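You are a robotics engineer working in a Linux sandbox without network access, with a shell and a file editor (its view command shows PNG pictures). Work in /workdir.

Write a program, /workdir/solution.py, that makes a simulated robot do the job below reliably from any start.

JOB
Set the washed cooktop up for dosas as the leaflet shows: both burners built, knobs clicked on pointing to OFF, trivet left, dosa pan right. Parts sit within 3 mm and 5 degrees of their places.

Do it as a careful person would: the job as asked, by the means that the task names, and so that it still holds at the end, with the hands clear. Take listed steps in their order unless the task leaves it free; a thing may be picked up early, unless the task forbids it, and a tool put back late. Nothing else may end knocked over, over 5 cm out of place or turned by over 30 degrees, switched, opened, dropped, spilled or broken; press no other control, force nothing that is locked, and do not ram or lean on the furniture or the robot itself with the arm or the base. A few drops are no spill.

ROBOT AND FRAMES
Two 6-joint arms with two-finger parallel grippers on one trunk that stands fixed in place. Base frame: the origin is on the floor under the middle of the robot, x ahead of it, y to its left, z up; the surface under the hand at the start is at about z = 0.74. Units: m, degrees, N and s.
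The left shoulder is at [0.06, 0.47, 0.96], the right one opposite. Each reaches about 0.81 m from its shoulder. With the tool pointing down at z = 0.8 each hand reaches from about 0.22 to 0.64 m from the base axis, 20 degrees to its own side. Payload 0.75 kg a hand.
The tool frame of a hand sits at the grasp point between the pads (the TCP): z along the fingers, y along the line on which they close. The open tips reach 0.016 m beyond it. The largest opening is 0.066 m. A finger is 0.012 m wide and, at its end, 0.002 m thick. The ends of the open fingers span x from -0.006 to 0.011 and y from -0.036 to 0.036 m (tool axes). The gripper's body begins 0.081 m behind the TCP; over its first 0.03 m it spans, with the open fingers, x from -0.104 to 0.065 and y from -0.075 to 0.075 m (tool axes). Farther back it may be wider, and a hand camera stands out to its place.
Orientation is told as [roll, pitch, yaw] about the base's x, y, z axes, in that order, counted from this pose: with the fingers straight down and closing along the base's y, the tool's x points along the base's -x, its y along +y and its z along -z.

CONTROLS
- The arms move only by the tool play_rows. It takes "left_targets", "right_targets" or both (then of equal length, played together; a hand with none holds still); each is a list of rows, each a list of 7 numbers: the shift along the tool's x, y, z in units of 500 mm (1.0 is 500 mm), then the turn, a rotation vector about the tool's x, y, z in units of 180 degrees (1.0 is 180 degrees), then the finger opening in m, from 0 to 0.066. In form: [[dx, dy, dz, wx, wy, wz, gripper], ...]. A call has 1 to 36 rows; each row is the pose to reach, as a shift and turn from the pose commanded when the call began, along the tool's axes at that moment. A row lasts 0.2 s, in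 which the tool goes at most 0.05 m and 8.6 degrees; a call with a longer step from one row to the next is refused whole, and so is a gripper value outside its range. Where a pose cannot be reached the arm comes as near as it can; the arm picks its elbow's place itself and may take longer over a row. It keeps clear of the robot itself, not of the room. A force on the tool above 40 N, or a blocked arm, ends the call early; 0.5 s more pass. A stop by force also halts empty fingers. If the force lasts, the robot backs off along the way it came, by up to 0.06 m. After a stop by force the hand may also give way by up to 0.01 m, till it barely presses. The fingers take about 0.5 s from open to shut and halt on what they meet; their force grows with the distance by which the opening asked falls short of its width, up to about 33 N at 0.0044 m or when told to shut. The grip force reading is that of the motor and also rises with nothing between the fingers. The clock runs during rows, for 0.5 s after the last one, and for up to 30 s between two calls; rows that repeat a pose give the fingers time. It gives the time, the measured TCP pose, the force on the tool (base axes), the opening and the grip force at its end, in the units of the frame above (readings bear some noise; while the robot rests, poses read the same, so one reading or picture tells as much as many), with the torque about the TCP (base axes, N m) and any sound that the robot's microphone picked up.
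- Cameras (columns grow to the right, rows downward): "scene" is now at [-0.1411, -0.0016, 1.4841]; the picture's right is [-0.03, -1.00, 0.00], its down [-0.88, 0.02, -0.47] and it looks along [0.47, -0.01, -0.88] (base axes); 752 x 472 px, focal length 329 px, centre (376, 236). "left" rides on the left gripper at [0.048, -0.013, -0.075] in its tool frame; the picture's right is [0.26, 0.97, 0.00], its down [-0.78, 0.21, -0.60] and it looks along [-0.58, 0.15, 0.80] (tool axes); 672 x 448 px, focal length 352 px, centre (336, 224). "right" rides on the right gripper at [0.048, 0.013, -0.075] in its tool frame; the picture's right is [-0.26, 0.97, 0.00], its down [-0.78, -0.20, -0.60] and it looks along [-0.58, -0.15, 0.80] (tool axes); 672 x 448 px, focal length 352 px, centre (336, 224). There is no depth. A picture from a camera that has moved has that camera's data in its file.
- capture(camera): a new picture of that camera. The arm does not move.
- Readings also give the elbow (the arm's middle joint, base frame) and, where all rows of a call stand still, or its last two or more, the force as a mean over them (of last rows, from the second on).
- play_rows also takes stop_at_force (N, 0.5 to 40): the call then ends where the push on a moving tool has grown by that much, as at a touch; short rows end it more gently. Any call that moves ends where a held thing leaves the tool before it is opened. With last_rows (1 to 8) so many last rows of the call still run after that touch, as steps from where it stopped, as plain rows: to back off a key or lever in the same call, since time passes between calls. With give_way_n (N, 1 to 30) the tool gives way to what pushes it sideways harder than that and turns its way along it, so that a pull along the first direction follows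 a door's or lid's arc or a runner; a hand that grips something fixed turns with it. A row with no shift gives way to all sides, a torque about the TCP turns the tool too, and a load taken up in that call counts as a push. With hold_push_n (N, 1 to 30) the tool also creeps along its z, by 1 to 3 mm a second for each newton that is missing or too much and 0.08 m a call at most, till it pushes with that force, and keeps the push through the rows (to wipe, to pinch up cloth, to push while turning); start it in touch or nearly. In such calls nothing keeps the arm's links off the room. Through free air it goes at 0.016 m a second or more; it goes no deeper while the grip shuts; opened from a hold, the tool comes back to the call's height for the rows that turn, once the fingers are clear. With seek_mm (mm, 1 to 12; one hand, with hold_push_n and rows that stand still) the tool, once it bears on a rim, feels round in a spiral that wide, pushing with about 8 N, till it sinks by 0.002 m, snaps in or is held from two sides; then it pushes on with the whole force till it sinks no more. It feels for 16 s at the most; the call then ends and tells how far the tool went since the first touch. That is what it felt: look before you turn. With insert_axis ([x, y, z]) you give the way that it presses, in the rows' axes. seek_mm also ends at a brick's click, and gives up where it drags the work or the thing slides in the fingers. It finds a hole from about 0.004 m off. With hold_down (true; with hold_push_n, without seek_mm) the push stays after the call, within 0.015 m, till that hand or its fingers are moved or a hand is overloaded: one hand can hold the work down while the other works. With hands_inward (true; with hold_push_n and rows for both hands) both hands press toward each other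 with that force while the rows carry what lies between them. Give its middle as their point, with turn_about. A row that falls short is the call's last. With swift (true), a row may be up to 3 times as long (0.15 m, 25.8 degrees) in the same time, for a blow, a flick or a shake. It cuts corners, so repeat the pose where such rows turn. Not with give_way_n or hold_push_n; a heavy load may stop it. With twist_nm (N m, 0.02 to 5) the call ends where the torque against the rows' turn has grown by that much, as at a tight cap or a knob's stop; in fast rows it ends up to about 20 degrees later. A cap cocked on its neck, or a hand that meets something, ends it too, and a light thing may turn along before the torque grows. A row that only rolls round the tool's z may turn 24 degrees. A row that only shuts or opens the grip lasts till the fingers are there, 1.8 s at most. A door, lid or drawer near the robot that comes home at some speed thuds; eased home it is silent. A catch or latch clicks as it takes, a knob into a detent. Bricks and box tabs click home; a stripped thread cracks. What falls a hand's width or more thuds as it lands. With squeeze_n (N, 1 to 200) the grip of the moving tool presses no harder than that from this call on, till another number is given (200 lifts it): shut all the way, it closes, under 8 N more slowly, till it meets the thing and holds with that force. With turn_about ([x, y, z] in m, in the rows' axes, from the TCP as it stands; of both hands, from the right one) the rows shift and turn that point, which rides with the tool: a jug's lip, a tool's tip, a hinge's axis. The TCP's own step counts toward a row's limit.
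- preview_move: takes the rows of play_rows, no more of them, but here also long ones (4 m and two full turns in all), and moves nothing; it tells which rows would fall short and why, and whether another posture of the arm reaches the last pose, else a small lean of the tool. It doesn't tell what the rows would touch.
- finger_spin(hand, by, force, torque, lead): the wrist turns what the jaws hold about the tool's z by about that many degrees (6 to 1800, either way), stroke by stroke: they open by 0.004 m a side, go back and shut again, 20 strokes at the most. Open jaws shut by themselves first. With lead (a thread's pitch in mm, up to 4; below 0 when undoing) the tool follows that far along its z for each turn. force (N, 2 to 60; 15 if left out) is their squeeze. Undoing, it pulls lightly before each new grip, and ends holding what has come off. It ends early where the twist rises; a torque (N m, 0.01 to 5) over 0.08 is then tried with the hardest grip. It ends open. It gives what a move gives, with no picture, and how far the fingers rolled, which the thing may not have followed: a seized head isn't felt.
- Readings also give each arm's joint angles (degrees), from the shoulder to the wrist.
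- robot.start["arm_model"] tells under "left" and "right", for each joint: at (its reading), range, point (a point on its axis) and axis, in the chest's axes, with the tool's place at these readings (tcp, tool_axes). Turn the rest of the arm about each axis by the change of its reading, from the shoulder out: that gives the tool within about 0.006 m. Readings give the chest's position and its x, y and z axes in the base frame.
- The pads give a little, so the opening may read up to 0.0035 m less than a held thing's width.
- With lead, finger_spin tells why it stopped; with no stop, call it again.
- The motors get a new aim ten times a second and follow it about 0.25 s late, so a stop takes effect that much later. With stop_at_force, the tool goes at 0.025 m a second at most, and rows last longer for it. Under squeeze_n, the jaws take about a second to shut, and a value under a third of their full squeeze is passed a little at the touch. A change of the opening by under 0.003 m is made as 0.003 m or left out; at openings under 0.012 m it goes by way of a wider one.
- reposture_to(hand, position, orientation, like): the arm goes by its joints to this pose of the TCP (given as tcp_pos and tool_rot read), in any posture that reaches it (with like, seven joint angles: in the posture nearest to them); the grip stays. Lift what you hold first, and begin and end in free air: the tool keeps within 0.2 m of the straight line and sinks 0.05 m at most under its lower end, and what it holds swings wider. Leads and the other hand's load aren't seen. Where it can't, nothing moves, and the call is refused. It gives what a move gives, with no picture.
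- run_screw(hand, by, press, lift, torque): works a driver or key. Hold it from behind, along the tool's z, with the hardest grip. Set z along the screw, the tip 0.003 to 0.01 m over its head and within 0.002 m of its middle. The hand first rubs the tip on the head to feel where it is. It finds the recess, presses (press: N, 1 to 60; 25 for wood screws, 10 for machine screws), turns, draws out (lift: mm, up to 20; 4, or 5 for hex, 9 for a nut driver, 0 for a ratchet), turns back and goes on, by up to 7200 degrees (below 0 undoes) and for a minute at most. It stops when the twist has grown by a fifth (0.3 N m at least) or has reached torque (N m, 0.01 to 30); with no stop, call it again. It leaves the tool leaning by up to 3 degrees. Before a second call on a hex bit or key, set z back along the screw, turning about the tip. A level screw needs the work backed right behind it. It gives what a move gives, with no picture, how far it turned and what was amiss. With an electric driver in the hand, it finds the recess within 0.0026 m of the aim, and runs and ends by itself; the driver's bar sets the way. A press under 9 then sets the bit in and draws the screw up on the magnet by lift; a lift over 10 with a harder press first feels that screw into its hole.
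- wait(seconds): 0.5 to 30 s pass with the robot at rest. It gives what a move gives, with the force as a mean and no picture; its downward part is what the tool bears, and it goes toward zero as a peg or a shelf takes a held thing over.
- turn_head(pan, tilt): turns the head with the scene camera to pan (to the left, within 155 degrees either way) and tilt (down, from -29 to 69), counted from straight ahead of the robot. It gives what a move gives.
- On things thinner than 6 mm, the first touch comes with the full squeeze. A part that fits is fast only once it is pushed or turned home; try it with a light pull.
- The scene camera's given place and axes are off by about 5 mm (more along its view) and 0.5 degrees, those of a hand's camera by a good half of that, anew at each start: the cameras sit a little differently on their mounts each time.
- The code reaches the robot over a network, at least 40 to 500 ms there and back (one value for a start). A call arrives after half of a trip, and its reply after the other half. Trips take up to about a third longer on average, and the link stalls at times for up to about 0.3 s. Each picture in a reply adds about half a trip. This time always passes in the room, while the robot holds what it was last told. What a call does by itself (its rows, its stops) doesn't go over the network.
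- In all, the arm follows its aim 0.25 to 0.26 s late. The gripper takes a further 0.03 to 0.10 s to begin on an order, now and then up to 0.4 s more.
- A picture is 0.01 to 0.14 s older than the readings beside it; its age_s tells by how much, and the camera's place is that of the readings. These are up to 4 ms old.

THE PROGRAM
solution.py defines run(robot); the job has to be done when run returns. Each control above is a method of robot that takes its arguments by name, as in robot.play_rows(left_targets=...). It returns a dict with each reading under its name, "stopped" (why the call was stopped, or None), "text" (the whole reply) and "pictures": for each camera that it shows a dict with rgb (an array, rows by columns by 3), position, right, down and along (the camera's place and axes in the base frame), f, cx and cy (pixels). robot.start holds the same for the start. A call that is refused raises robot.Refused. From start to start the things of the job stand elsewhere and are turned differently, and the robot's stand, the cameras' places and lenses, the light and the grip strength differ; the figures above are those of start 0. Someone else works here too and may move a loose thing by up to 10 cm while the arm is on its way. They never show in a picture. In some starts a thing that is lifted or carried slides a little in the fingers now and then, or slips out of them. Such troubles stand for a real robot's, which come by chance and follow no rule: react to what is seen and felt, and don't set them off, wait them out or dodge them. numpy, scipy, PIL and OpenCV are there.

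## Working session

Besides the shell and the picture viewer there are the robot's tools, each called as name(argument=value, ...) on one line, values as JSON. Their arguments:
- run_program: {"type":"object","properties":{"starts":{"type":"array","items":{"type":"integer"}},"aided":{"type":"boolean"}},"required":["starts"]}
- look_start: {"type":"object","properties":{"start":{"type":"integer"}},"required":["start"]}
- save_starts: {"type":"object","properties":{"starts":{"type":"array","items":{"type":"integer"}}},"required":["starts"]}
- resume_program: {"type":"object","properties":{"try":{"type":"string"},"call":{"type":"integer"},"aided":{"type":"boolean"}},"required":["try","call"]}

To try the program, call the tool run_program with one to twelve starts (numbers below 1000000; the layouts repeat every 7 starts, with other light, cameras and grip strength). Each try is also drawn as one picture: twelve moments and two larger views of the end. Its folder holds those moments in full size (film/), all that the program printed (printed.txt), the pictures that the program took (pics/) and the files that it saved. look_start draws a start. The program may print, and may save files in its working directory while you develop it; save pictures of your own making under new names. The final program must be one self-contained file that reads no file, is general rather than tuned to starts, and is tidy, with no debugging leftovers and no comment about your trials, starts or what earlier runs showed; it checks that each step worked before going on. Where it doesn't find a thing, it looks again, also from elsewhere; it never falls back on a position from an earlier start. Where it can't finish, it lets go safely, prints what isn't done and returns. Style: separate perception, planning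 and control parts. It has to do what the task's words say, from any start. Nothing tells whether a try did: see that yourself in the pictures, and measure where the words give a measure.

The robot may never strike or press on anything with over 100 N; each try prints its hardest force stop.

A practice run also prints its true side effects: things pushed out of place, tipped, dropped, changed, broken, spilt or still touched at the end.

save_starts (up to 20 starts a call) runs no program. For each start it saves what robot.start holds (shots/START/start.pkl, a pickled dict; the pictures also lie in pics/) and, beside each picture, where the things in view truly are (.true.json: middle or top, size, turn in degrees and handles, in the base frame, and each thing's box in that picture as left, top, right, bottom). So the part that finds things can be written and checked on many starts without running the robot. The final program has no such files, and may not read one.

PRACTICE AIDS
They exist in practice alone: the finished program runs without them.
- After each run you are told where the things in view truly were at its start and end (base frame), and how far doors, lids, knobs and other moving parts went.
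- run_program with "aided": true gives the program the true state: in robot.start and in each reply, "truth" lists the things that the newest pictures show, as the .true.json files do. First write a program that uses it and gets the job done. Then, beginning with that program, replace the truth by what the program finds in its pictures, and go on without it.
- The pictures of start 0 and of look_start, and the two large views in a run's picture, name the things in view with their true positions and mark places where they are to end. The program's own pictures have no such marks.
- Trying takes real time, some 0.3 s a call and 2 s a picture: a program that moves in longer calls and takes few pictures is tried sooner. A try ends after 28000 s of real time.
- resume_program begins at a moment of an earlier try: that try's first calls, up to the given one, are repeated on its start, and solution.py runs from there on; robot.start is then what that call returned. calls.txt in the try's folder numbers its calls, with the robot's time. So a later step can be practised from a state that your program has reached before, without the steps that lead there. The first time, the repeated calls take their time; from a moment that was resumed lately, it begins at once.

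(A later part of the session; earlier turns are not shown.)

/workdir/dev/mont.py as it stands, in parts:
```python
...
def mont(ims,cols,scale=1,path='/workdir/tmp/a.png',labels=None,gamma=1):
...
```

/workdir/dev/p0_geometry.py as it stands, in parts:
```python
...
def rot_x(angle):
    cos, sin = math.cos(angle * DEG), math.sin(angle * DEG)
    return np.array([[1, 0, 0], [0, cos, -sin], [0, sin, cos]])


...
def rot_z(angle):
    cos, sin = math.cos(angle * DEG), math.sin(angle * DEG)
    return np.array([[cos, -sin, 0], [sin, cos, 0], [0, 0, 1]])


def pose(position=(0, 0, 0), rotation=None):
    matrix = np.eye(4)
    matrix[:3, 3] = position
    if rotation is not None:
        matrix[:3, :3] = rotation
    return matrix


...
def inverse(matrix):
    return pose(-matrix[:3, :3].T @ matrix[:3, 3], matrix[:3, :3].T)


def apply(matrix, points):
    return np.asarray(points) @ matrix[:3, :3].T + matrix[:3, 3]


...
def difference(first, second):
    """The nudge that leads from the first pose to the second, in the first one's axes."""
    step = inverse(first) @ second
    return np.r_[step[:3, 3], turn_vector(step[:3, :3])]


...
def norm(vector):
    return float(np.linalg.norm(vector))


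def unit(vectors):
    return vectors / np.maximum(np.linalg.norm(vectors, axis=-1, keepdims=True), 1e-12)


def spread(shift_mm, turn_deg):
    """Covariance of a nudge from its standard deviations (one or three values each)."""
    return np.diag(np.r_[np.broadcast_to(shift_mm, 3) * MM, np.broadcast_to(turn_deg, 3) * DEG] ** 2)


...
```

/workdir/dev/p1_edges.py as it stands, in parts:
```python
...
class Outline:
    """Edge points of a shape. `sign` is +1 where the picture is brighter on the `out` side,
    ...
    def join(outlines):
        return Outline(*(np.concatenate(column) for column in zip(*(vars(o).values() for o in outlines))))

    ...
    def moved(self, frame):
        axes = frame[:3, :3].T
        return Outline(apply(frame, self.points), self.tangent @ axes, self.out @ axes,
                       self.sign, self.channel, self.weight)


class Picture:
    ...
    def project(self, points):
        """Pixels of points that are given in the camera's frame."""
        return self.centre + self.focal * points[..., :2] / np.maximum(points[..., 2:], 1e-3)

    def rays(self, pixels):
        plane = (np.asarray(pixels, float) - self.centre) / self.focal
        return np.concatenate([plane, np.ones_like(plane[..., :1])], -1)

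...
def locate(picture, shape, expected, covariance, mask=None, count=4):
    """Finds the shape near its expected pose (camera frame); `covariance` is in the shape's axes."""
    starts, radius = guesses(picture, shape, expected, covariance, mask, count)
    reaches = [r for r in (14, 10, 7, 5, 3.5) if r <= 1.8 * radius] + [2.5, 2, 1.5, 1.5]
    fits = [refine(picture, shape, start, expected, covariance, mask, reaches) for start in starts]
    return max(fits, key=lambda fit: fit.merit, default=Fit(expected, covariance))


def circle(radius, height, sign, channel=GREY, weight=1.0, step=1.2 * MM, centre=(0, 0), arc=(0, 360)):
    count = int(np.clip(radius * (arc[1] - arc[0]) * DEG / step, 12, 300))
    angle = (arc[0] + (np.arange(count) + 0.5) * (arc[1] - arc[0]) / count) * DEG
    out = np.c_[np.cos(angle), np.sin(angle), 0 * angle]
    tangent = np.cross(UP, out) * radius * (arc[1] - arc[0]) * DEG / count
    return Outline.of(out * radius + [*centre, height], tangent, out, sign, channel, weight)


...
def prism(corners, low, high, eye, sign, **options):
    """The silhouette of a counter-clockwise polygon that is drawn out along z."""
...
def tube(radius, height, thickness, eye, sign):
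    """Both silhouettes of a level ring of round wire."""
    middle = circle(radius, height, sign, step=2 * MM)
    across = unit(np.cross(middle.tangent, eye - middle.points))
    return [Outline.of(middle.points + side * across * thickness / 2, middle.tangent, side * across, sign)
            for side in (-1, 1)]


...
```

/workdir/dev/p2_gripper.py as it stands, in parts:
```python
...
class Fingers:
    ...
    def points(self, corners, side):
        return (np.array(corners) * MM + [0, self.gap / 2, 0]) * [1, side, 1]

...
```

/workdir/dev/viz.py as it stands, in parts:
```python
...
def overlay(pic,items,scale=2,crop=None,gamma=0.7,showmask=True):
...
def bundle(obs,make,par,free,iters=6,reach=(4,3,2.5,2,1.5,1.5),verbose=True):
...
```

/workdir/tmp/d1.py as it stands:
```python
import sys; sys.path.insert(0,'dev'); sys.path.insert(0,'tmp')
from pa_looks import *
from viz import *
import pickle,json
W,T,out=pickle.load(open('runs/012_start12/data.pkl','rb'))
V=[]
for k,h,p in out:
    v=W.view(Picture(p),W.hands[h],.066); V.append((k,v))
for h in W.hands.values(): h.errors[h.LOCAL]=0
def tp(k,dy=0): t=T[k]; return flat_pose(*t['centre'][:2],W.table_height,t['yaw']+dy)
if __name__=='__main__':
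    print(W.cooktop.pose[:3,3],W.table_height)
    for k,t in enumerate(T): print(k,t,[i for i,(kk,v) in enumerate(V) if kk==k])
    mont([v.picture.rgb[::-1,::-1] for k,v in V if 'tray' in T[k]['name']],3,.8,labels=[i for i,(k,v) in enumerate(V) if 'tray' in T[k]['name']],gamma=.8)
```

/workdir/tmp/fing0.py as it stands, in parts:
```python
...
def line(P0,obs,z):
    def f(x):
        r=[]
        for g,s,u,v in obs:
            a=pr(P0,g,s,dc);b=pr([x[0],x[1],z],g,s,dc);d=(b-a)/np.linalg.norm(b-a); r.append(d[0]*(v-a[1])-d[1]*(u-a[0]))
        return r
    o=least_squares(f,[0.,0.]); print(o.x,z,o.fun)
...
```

View /workdir/tmp/a.png

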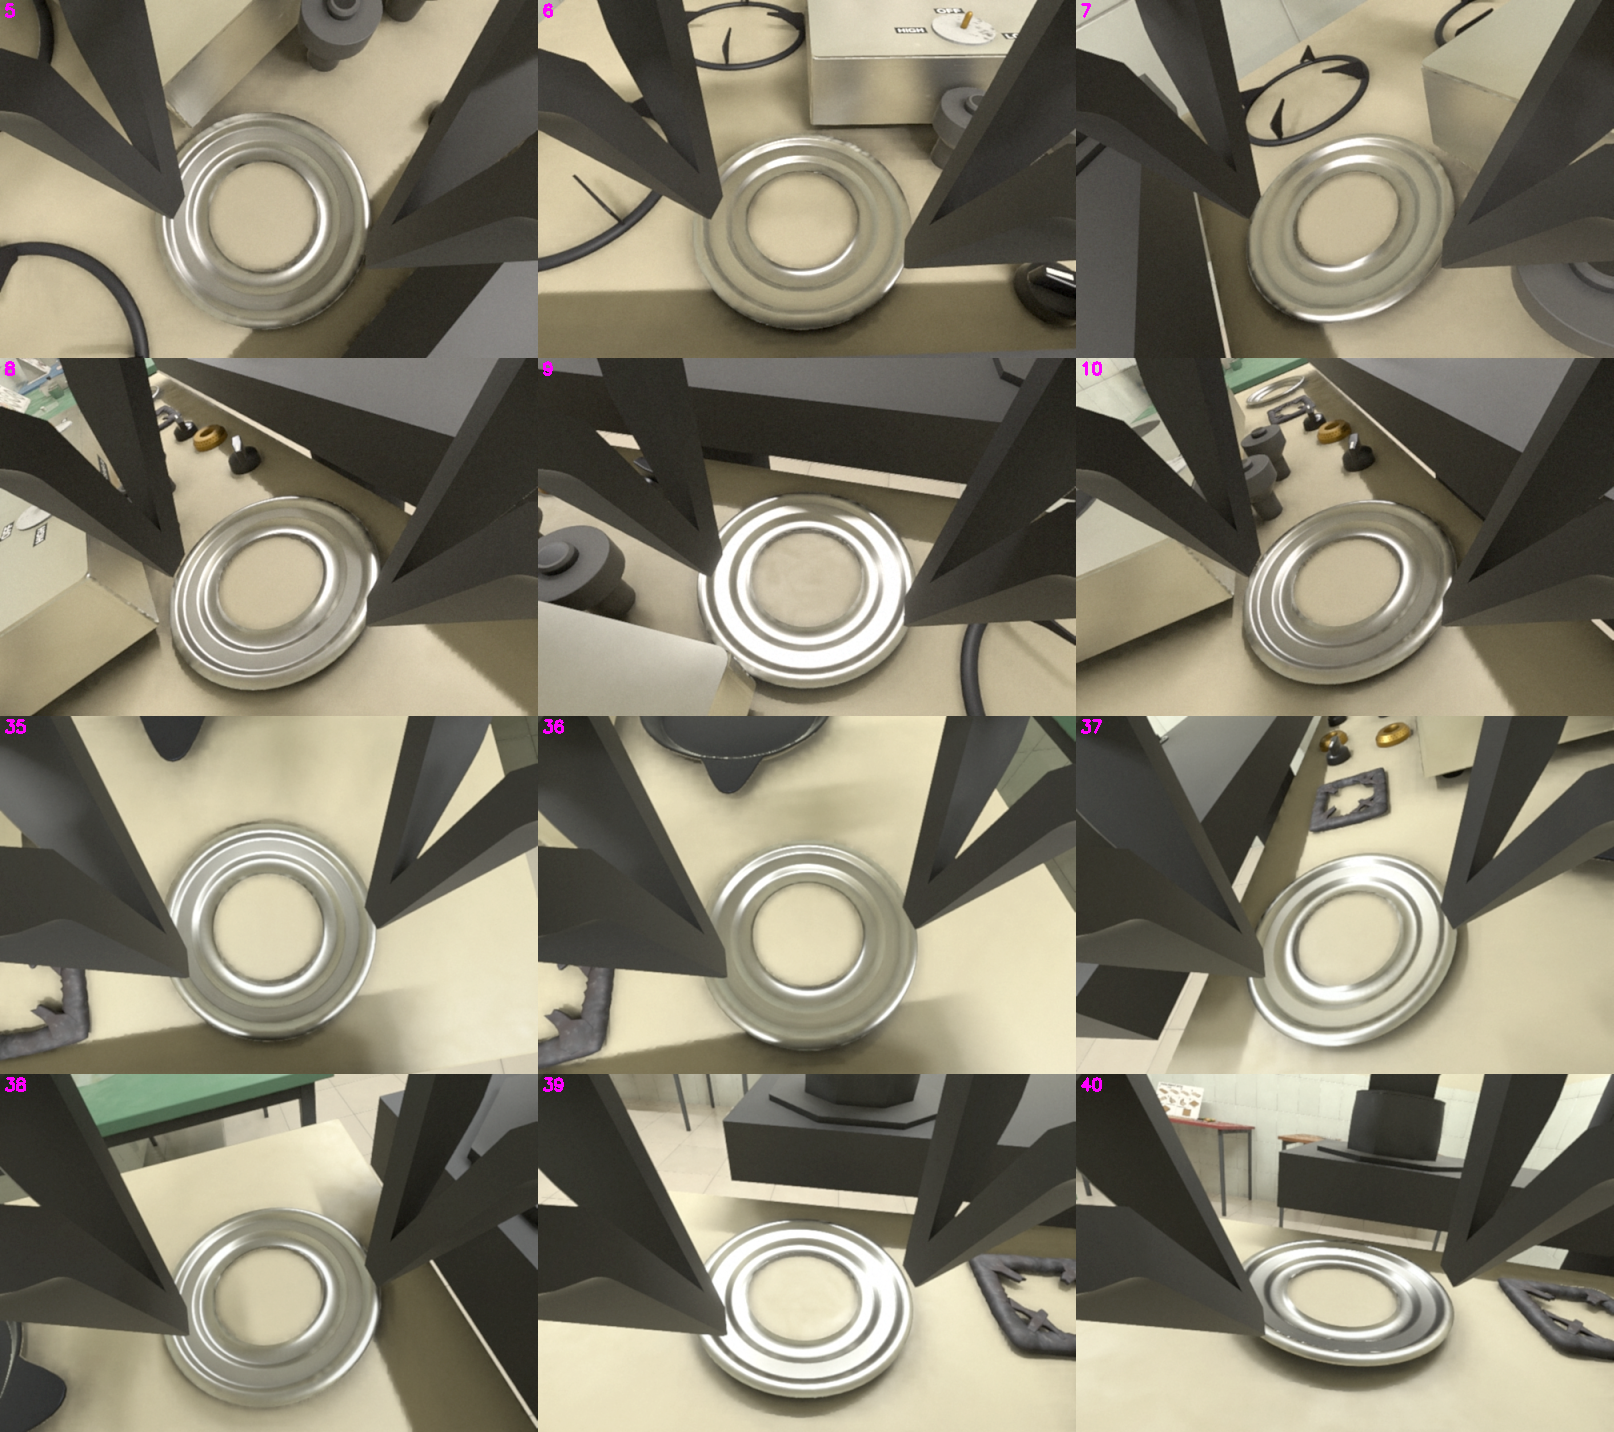

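```bash
cd /workdir; cat > tmp/d2.py <<'EOF'
from d1 import *
class S:
    def __init__(s,f): s.outline=f
def mm(**k): return {a:b/1000 for a,b in k.items()}
def rectify(v,P,z,half,px):
    n=int(2*half/px); g=(np.arange(n)-(n-1)/2)*px; X,Y=np.meshgrid(g,-g); pts=np.stack([X,Y,np.full_like(X,z)],-1)
    uv=v.picture.project(apply(P,pts)).astype(np.float32); return cv2.remap(v.picture.rgb,uv[...,0],uv[...,1],cv2.INTER_CUBIC)
def run(make,par,free,idx,crop=None,scale=1,sd=((4,4,1.0),(.25,.25,1.5)),count=6,dy=0):
    obs=[]
    for i in idx:
        k,v=V[i]; P=tp(k,dy); e=inverse(v.eye)@P; c=spread(*sd); f=locate(v.picture,make(par),e,c,count=count); obs.append(dict(pic=v.picture,pose=f.pose,expected=e,cov=c,v=v,P=P,fit=f,i=i))
    if free: par=bundle(obs,make,par,free,verbose=False); par=bundle(obs,make,par,free,reach=(2,1.5,1.5,1.5))
    for o in obs: print('  %d %.2f'%(o['i'],o['fit'].support),((o['v'].eye@o['pose'])[:3,3]-o['P'][:3,3])/MM,difference(o['P'],o['v'].eye@o['pose'])[3:]/DEG)
    return par,obs,[overlay(o['pic'],[(make(par),o['pose'],None)],scale,crop,.7)[::-1,::-1] for o in obs]
if __name__=='__main__':
    def tray(p,o=None):
        O=Outline.join([circle(p['R'],p['zR'],0),circle(p['r'],p['zr'],-1)])
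        return S(lambda eye:O)
    par,obs,ims=run(tray,mm(R=89.5,zR=10,r=47,zr=1),['R','zR','r','zr'],[5,6,7,8,9,10,35,36,37,38,39,40],(320,300),2)
    mont([ims[i] for i in (0,3,4,6,8,11)],3)
EOF
cd /workdir; PYTHONPATH=$PYTHONPATH:tmp python3 tmp/d2.py
```

```text
sup 0.62 R=89.15(0.56) zR=10.71(1.24) r=46.42(0.30) zr=1.87(1.30)
  5 0.60 [0.17 2.19 1.21] [-0.23 -0.    0.  ]
  6 0.66 [-0.1   3.5   0.72] [ 0.07  0.16 -0.  ]
  7 0.64 [0.28 2.07 1.07] [0.11 0.33 0.  ]
  8 0.65 [-0.28  2.75  0.4 ] [ 0.07 -0.17  0.  ]
  9 0.48 [ 2.74  3.57 -1.05] [ 0.24 -0.19  0.  ]
  10 0.69 [-0.19  3.28  0.72] [ 0.11 -0.24 -0.  ]
  35 0.61 [ 1.32 -1.52 -2.54] [ 0.05 -0.02  0.  ]
  36 0.55 [ 1.42 -1.1   0.12] [-0.09  0.02  0.  ]
  37 0.65 [ 0.25 -1.36  0.36] [-0.27  0.06  0.  ]
  38 0.64 [ 1.47 -0.36 -0.43] [ 0.15 -0.65 -0.  ]
  39 0.66 [ 0.76 -0.28 -0.2 ] [ 0.37  0.44 -0.  ]
  40 0.61 [ 1.2  -0.49 -0.2 ] [-0.03 -0.12 -0.  ]
```

View /workdir/tmp/a.png

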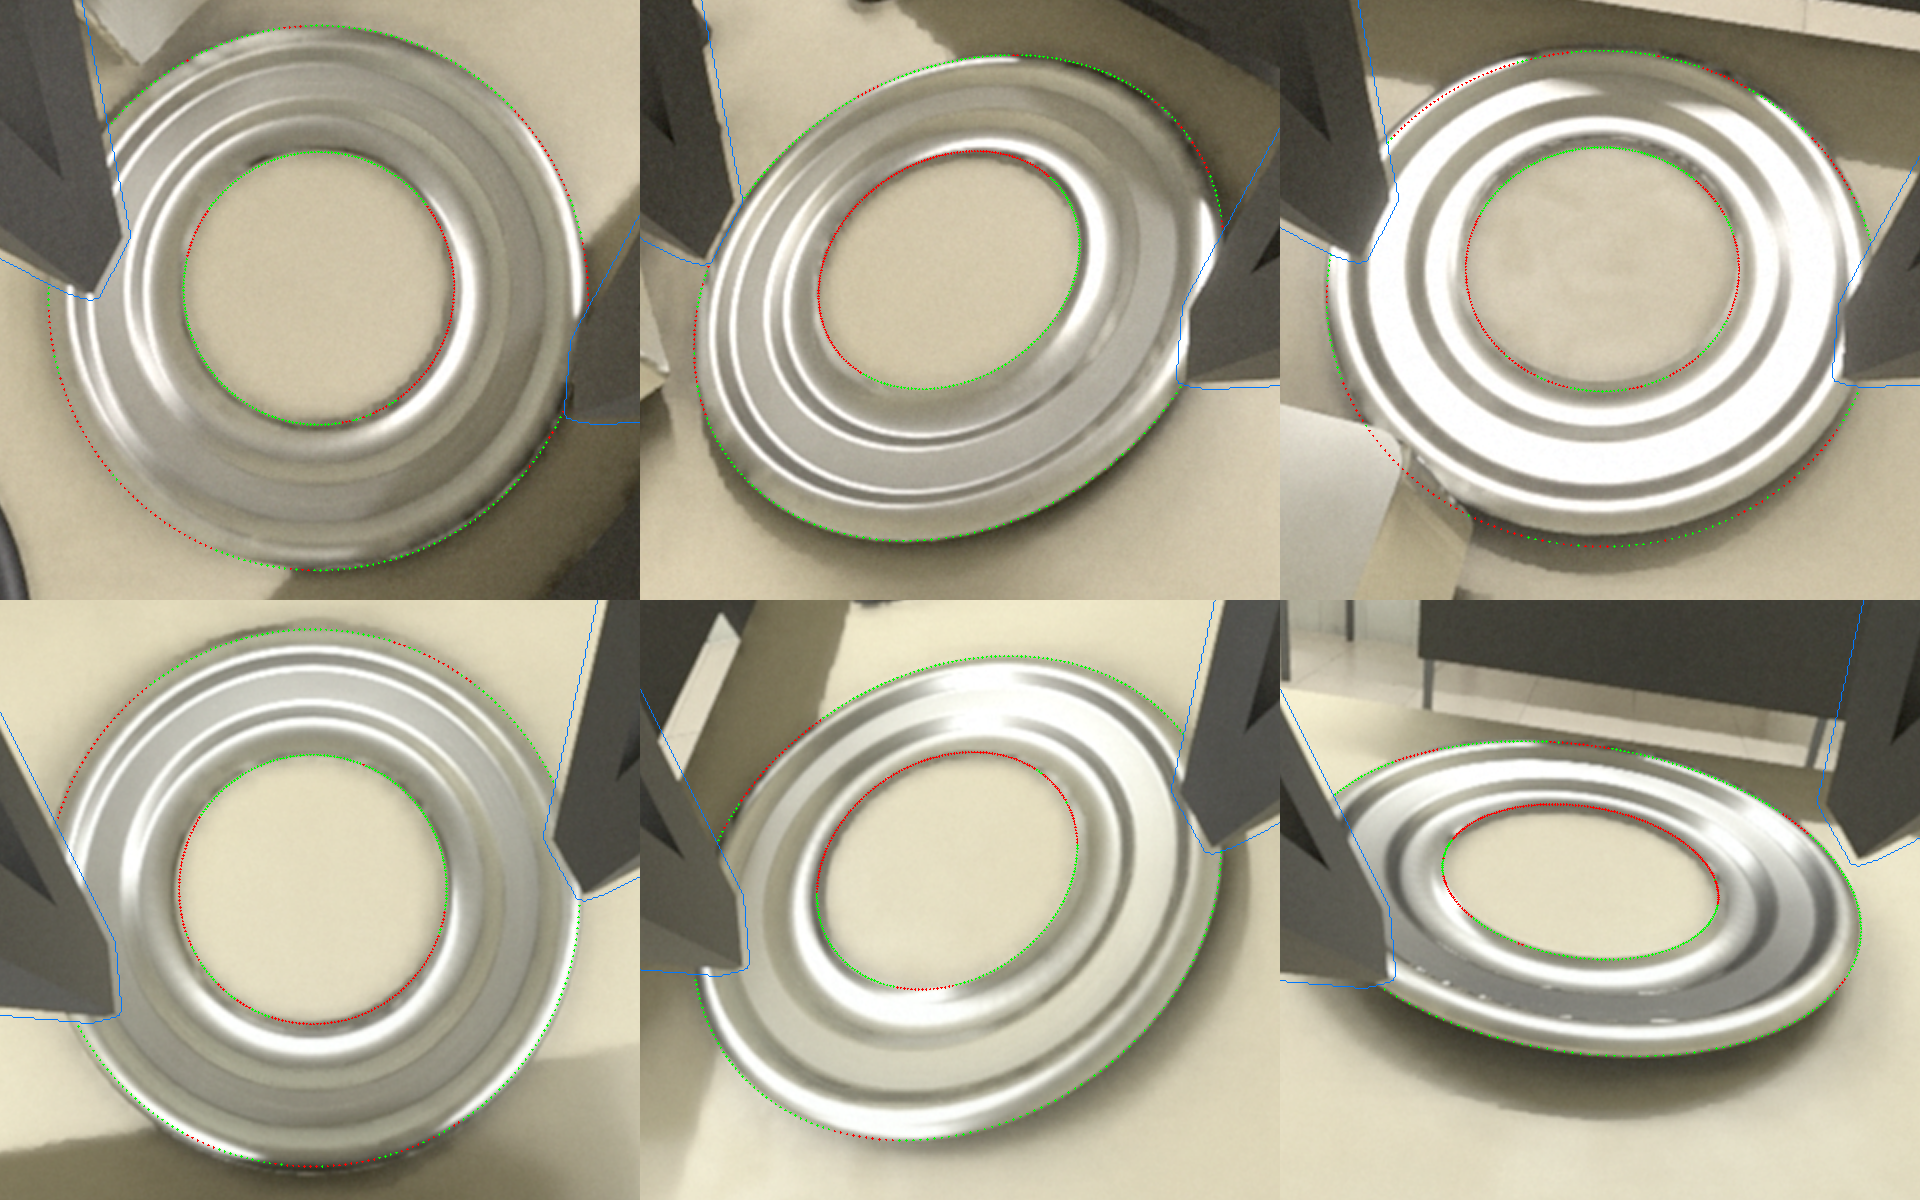

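```bash
cd /workdir; cat > tmp/d3.py <<'EOF'
from d2 import *
def bead(radius,height,thickness,eye,sign,side,weight=1.):
    m=circle(radius,height,sign,step=1.5*MM); across=unit(np.cross(m.tangent,eye-m.points)); across*=side*np.sign((across*m.out).sum(1))[:,None]
    return Outline.of(m.points+across*thickness/2,m.tangent,across,sign,weight=weight)
def tray(p,o=None):
    return S(lambda eye:Outline.join([bead(p['R'],p['zR'],p['tR'],eye,0,1),bead(p['r'],p['zr'],p['tr'],eye,1,-1)]))
if __name__=='__main__':
    par,obs,ims=run(tray,mm(R=87,zR=11,tR=5,r=48.5,zr=2,tr=5),['R','zR','tR','r','zr','tr'],[5,6,7,8,10,35,36,37,38,39,40],(320,300),2,sd=((3,3,.3),(.15,.15,1)))
    mont([ims[i] for i in (0,3,4,5,7,10)],3)
    mont([v.picture.rgb[::-1,::-1] for k,v in V if 'support' in T[k]['name']],3,.9,labels=[i for i,(k,v) in enumerate(V) if 'support' in T[k]['name']],gamma=.8,path='/workdir/tmp/b.png')
EOF
PYTHONPATH=$PYTHONPATH:tmp python3 tmp/d3.py
```

```text
sup 0.60 R=88.31(0.36) zR=9.52(0.61) tR=3.09(0.61) r=51.01(0.30) zr=0.17(0.63) tr=8.01(0.51)
  5 0.54 [ 1.05  2.5  -0.43] [0.03 0.04 0.  ]
  6 0.64 [ 1.36  3.76 -0.14] [-0.01 -0.06 -0.  ]
  7 0.65 [0.46 3.39 0.44] [ 0.03  0.06 -0.  ]
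  8 0.67 [-0.36  1.41 -0.18] [-0.02  0.02 -0.  ]
  10 0.70 [0.02 1.79 0.02] [ 0.03 -0.   -0.  ]
  35 0.54 [ 3.16 -1.15 -0.09] [ 0.01 -0.02 -0.  ]
  36 0.59 [ 1.52 -0.43  0.37] [ 0.06 -0.11  0.  ]
  37 0.67 [-0.44 -0.31 -0.24] [-0.06 -0.12  0.  ]
  38 0.62 [ 0.63 -0.58  0.38] [ 0.1  -0.02 -0.  ]
  39 0.51 [ 2.29 -0.74 -0.07] [0.01 0.05 0.  ]
  40 0.49 [ 2.12 -1.36 -0.09] [-0.03  0.19 -0.  ]
```

View /workdir/tmp/b.png

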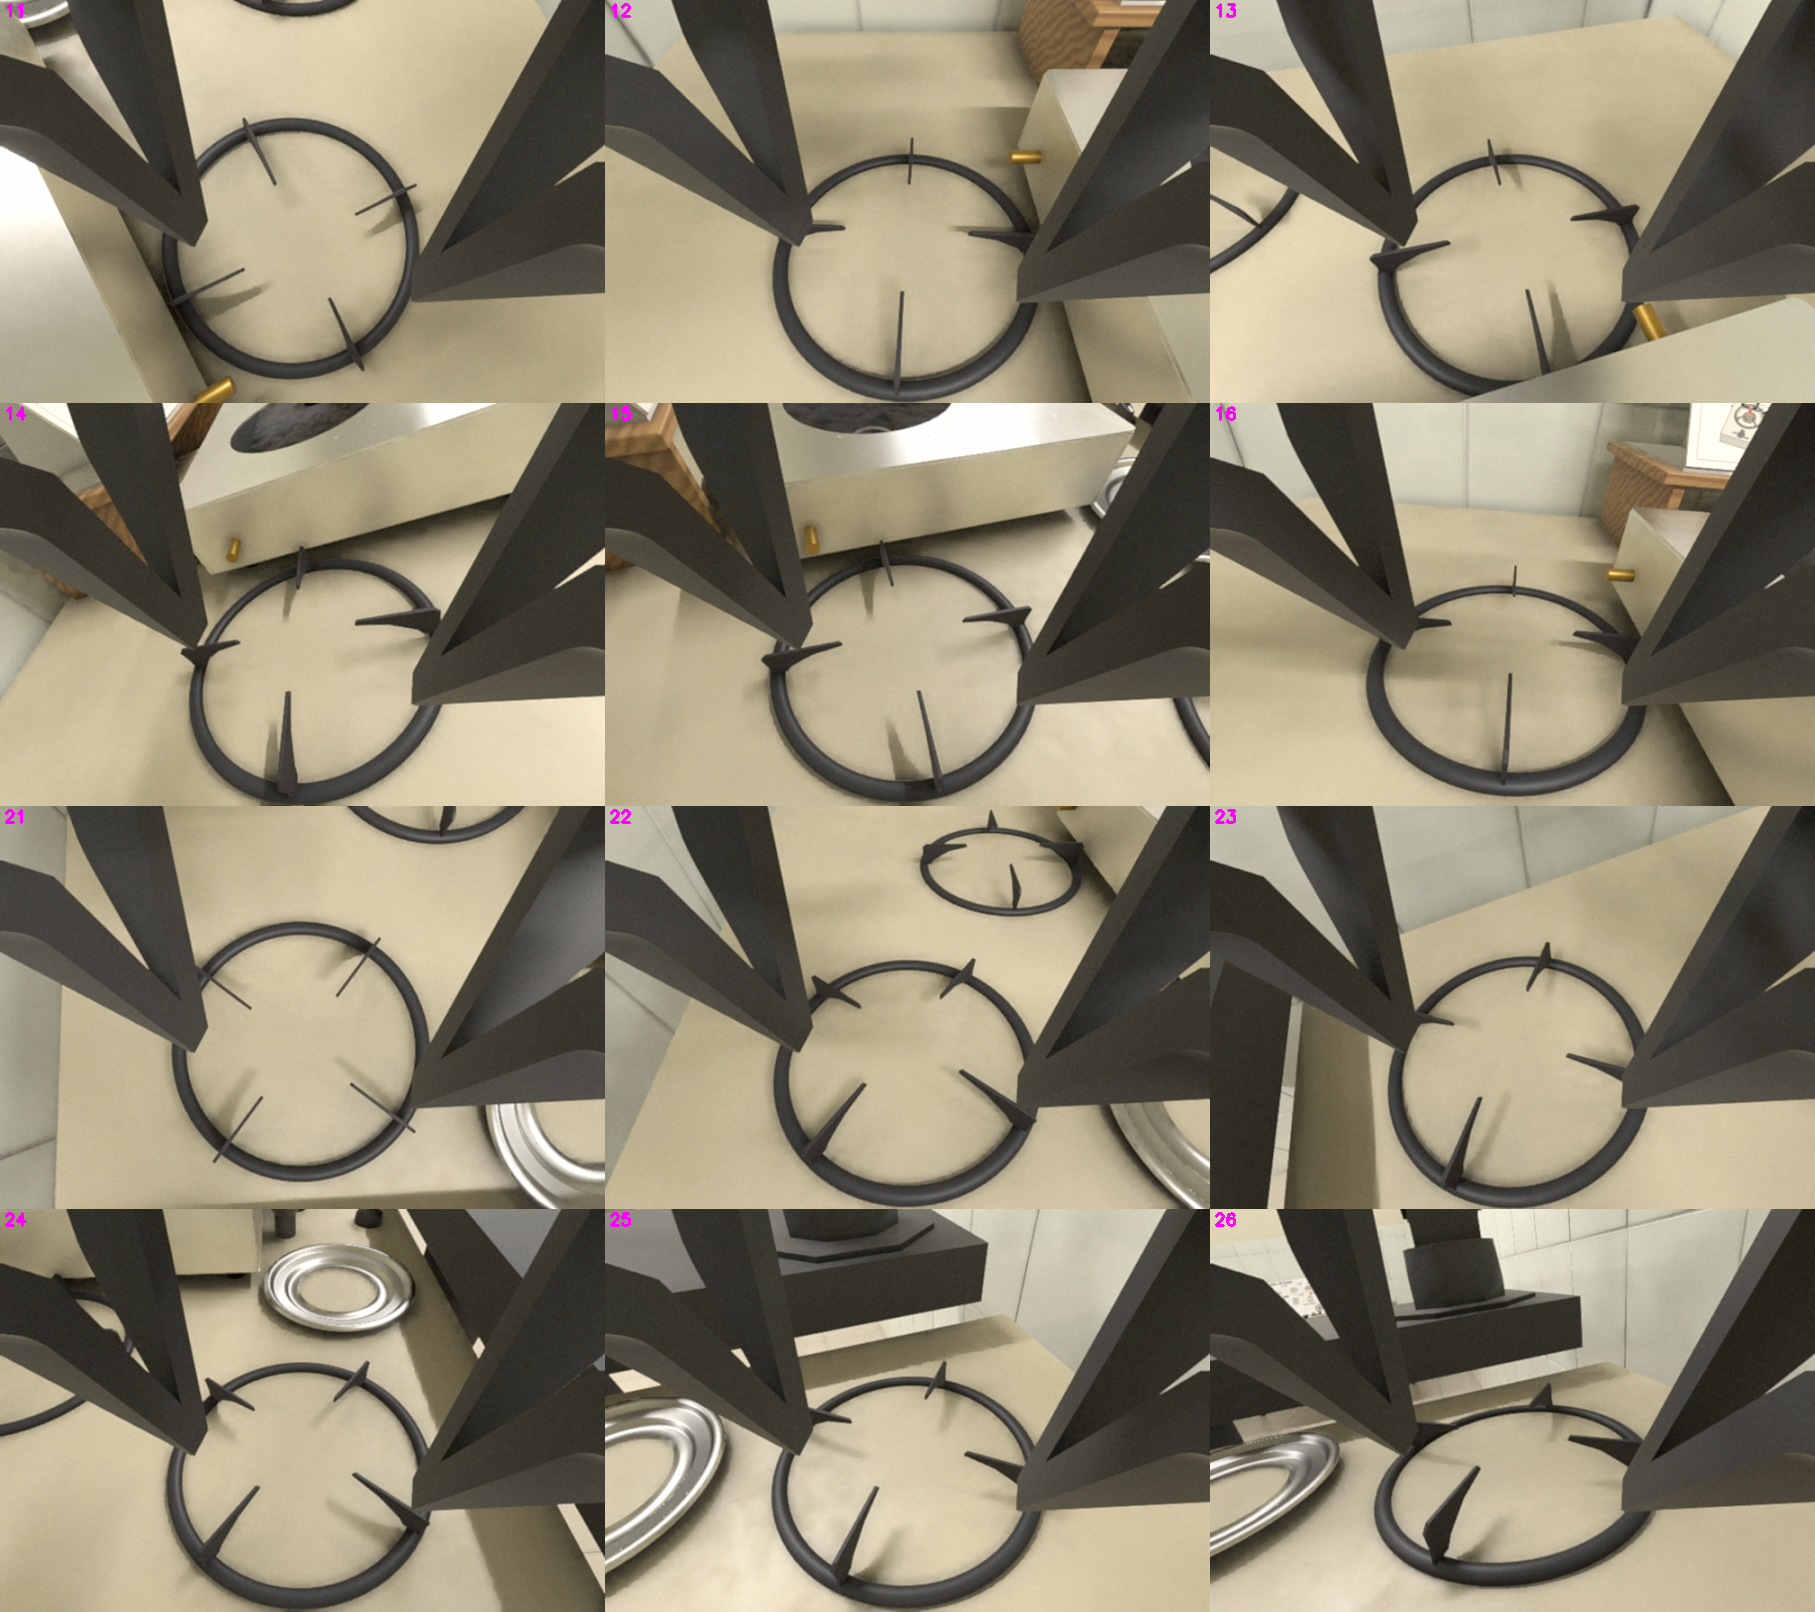

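```bash
cd /workdir; cat > tmp/d4.py <<'EOF'
from d2 import *
def ring(p,o=None): return S(lambda eye:Outline.join(tube(p['R'],p['z'],p['t'],eye,1)))
if __name__=='__main__':
    par,obs,ims=run(ring,mm(R=95,z=5.5,t=11),['R','z','t'],[11,12,14,15,16,21,22,23,24,25,26],sd=((3,3,.3),(.15,.15,1)))
    ims=[];lab=[]
    for o in obs:
        eye=inverse(o['pose'])[:3,3]
        for a in range(0,360,90):
            F=pose(rotation=rot_z(a)); e=apply(inverse(F),eye)-[.075,0,.02]
            if abs(e[1])/norm(e)>.55:
                P=o['pose']@F@pose((.075,0,.02),rot_x(90)); ims.append(rectify(o['v'],P,0,.04,.0002)[75:325]); lab.append('%d %d %.2f'%(o['i'],a,abs(e[1])/norm(e)))
    for a in ims:
        for x in range(40,115,10): cv2.line(a,(int((x-35)*5),0),(int((x-35)*5),6),(255,0,0))
        for z in range(0,45,10): cv2.line(a,(0,int((45-z)*5)),(6,int((45-z)*5)),(255,0,0))
    mont(ims[:16],4,labels=lab,gamma=.7)
    # nozzle
    def ray(i,u,v): 
        w=V[i][1]; d=w.eye[:3,:3]@unit(w.picture.rays([671-u/.9,447-v/.9])); return w.eye[:3,3],d
    def tri(*R):
        A=sum(np.eye(3)-np.outer(d,d) for o,d in R); return np.linalg.solve(A,sum((np.eye(3)-np.outer(d,d))@o for o,d in R))
    print('tip',apply(inverse(W.cooktop.pose),tri(ray(11,232,386),ray(12,1012-605,157),ray(14,233,553-403),ray(16,1609-1210,575-403)))/MM)
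    print('root',apply(inverse(W.cooktop.pose),tri(ray(11,198,400),ray(12,1040-605,157),ray(14,236,543-403),ray(16,1634-1210,575-403)))/MM)
EOF
PYTHONPATH=$PYTHONPATH:tmp python3 tmp/d4.py
```

```text
sup 0.80 R=95.96(0.26) z=2.30(0.58) t=10.87(0.03)
  11 0.91 [-0.2  -0.    0.35] [ 0.   -0.02  0.  ]
  12 0.83 [-0.99  0.05  0.36] [-0.02 -0.09 -0.  ]
  14 0.72 [-0.66  0.85  0.35] [-0.04  0.03 -0.  ]
  15 0.78 [0.87 0.59 0.69] [ 0.06 -0.13  0.  ]
  16 0.74 [-2.01  0.64 -0.35] [-0.3  -0.11 -0.  ]
  21 0.98 [ 0.95  0.26 -0.16] [-0.02  0.    0.  ]
  22 0.80 [-0.89  0.48 -0.78] [-0.25  0.17  0.  ]
  23 0.82 [ 0.42  0.16 -0.39] [-0.15 -0.18 -0.  ]
  24 0.82 [ 0.68  0.51 -0.13] [ 0.04 -0.05  0.  ]
  25 0.78 [ 2.08 -0.26 -0.64] [ 0.11 -0.3  -0.  ]
  26 0.67 [ 2.43 -0.2   0.55] [-0.34  0.56 -0.  ]
tip [ 79.44 290.1  -42.94]
root [ 78.98 270.11 -43.42]
```

View /workdir/tmp/a.png

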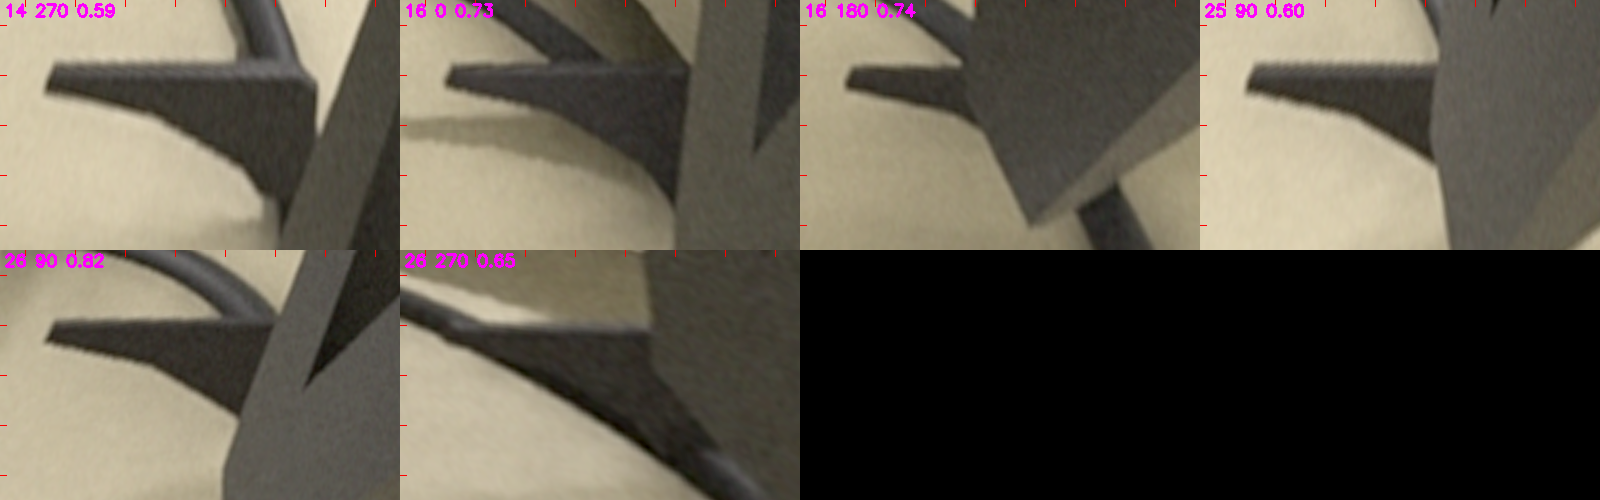

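```bash
cd /workdir; cat > tmp/d5.py <<'EOF'
from d2 import *
def oval(radius,height,a,b,eye,sign):
    m=circle(radius,height,sign,step=2*MM); n=unit(np.cross(m.tangent,eye-m.points)); nr=(n*m.out).sum(1)[:,None]; nz=n[:,2:]
    off=(a*a*nr*m.out+b*b*nz*UP)/np.hypot(a*nr,b*nz)
    return [Outline.of(m.points+s*off,m.tangent,s*n,sign) for s in (-1,1)]
def sup(p,o=None):
    C=[(p['r0'],p['z0']),(.066,p['z1']),(.084,p['z2']),(.089,.008),(p['ro'],.008),(p['ro'],.0275),(.096,p['H']),(p['r0']+.0017,p['H'])]
    def f(eye):
        L=oval(p['R'],p['z'],p['a'],p['b'],eye,1)
        for a in range(0,360,90):
            F=pose(rotation=rot_z(a)@rot_x(90)); e=Outline.join(prism(C,-p['w'],p['w'],apply(inverse(F),eye),1)).moved(F); L.append(e[e.points[:,2]>.0125])
        return Outline.join(L)
    return S(f)
if __name__=='__main__':
    par,obs,ims=run(sup,mm(R=96,z=3,a=6,b=3,r0=44,z0=26.5,z1=21.5,z2=11.5,ro=98.5,H=30.5,w=1),['R','z','a','b','z0','z1','z2','ro','H','w'],[11,12,14,15,16,21,22,23,24,25,26],(340,320),1.8,sd=((3,3,.3),(.15,.15,1)))
    mont([ims[i] for i in (0,3,4,6,9,10)],3)
    mont([v.picture.rgb[::-1,::-1] for k,v in V if k in (8,9)],3,.9,labels=[i for i,(k,v) in enumerate(V) if k in (8,9)],gamma=.8,path='/workdir/tmp/b.png')
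EOF
PYTHONPATH=$PYTHONPATH:tmp python3 tmp/d5.py
```

```text
sup 0.89 R=96.05(0.18) z=2.26(0.41) a=5.60(0.01) b=3.83(0.04) z0=27.71(0.38) z1=22.66(0.34) z2=11.74(0.32) ro=97.92(0.20) H=30.80(0.36) w=1.08(0.02)
  11 0.89 [-0.23  0.13  0.28] [ 0.05 -0.2   0.14]
  12 0.92 [-0.79  0.09  0.58] [ 0.14 -0.15  0.12]
  14 0.84 [-0.46  0.67  0.49] [ 0.07 -0.3   0.17]
  15 0.84 [0.87 0.54 0.82] [ 0.08 -0.18  0.11]
  16 0.90 [-1.78  0.63  0.07] [ 0.16 -0.15  0.16]
  21 0.95 [ 0.93  0.36 -0.28] [-0.11 -0.1   0.06]
  22 0.91 [-0.71  0.6  -0.83] [-0.18 -0.12  0.03]
  23 0.93 [ 0.39  0.35 -0.28] [-0.03 -0.07  0.07]
  24 0.90 [ 0.76  0.43 -0.21] [-0.27 -0.25  0.05]
  25 0.92 [ 1.86 -0.17 -0.47] [-0.09 -0.02  0.04]
  26 0.81 [ 2.46 -0.18 -0.17] [-0.14  0.04 -0.05]
```

View /workdir/tmp/b.png

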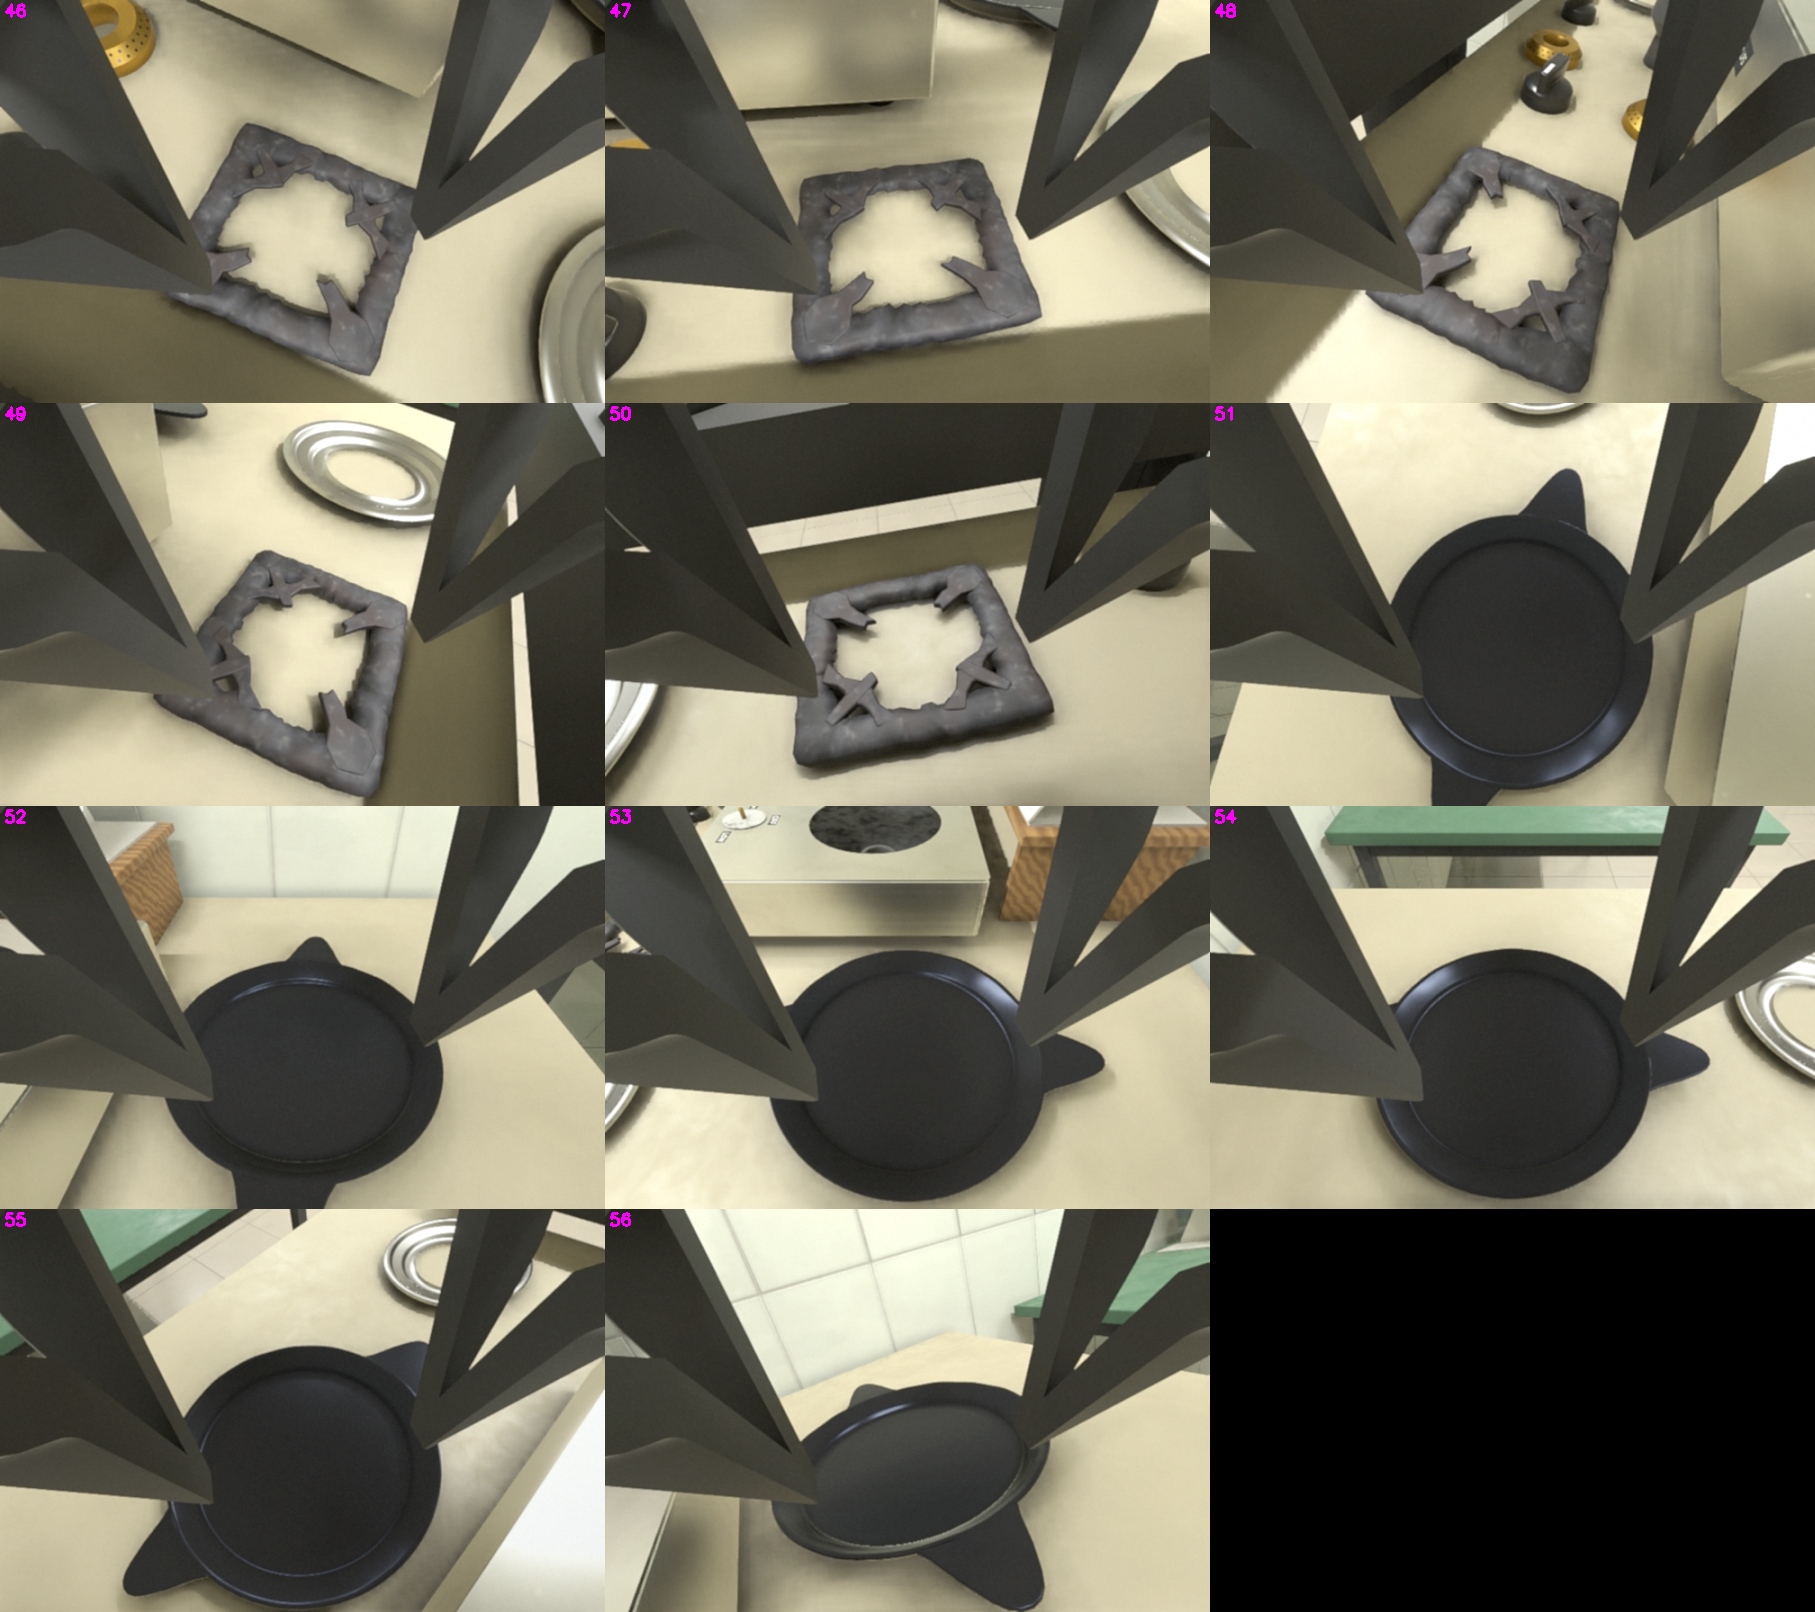

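```bash
cd /workdir; cat > tmp/d6.py <<'EOF'
from d2 import *
def grid(a,half,px,step):
    a=np.ascontiguousarray(np.uint8(255*(a/255.)**.6)); n=a.shape[0]
    for g in np.arange(-20,21)*step:
        c=int(round((n-1)/2+g/px))
        if 0<=c<n:
            for h in np.arange(-20,21)*step: cv2.circle(a,(c,int(round((n-1)/2+h/px))),2 if g==0 or h==0 else 1,(255,0,0),-1)
    return a
if __name__=='__main__':
    ims=[grid(rectify(V[i][1],inverse(V[i][1].eye)@tp(8),.005,.066,.00022),.066,.00022,.01) for i in (46,47,50)]
    ims+=[grid(rectify(V[i][1],inverse(V[i][1].eye)@tp(9),.021,.189,.00063),.189,.00063,.025) for i in (51,53,55)]
    mont(ims,3)
EOF
PYTHONPATH=$PYTHONPATH:tmp python3 tmp/d6.py
```

```text
(no output)
```

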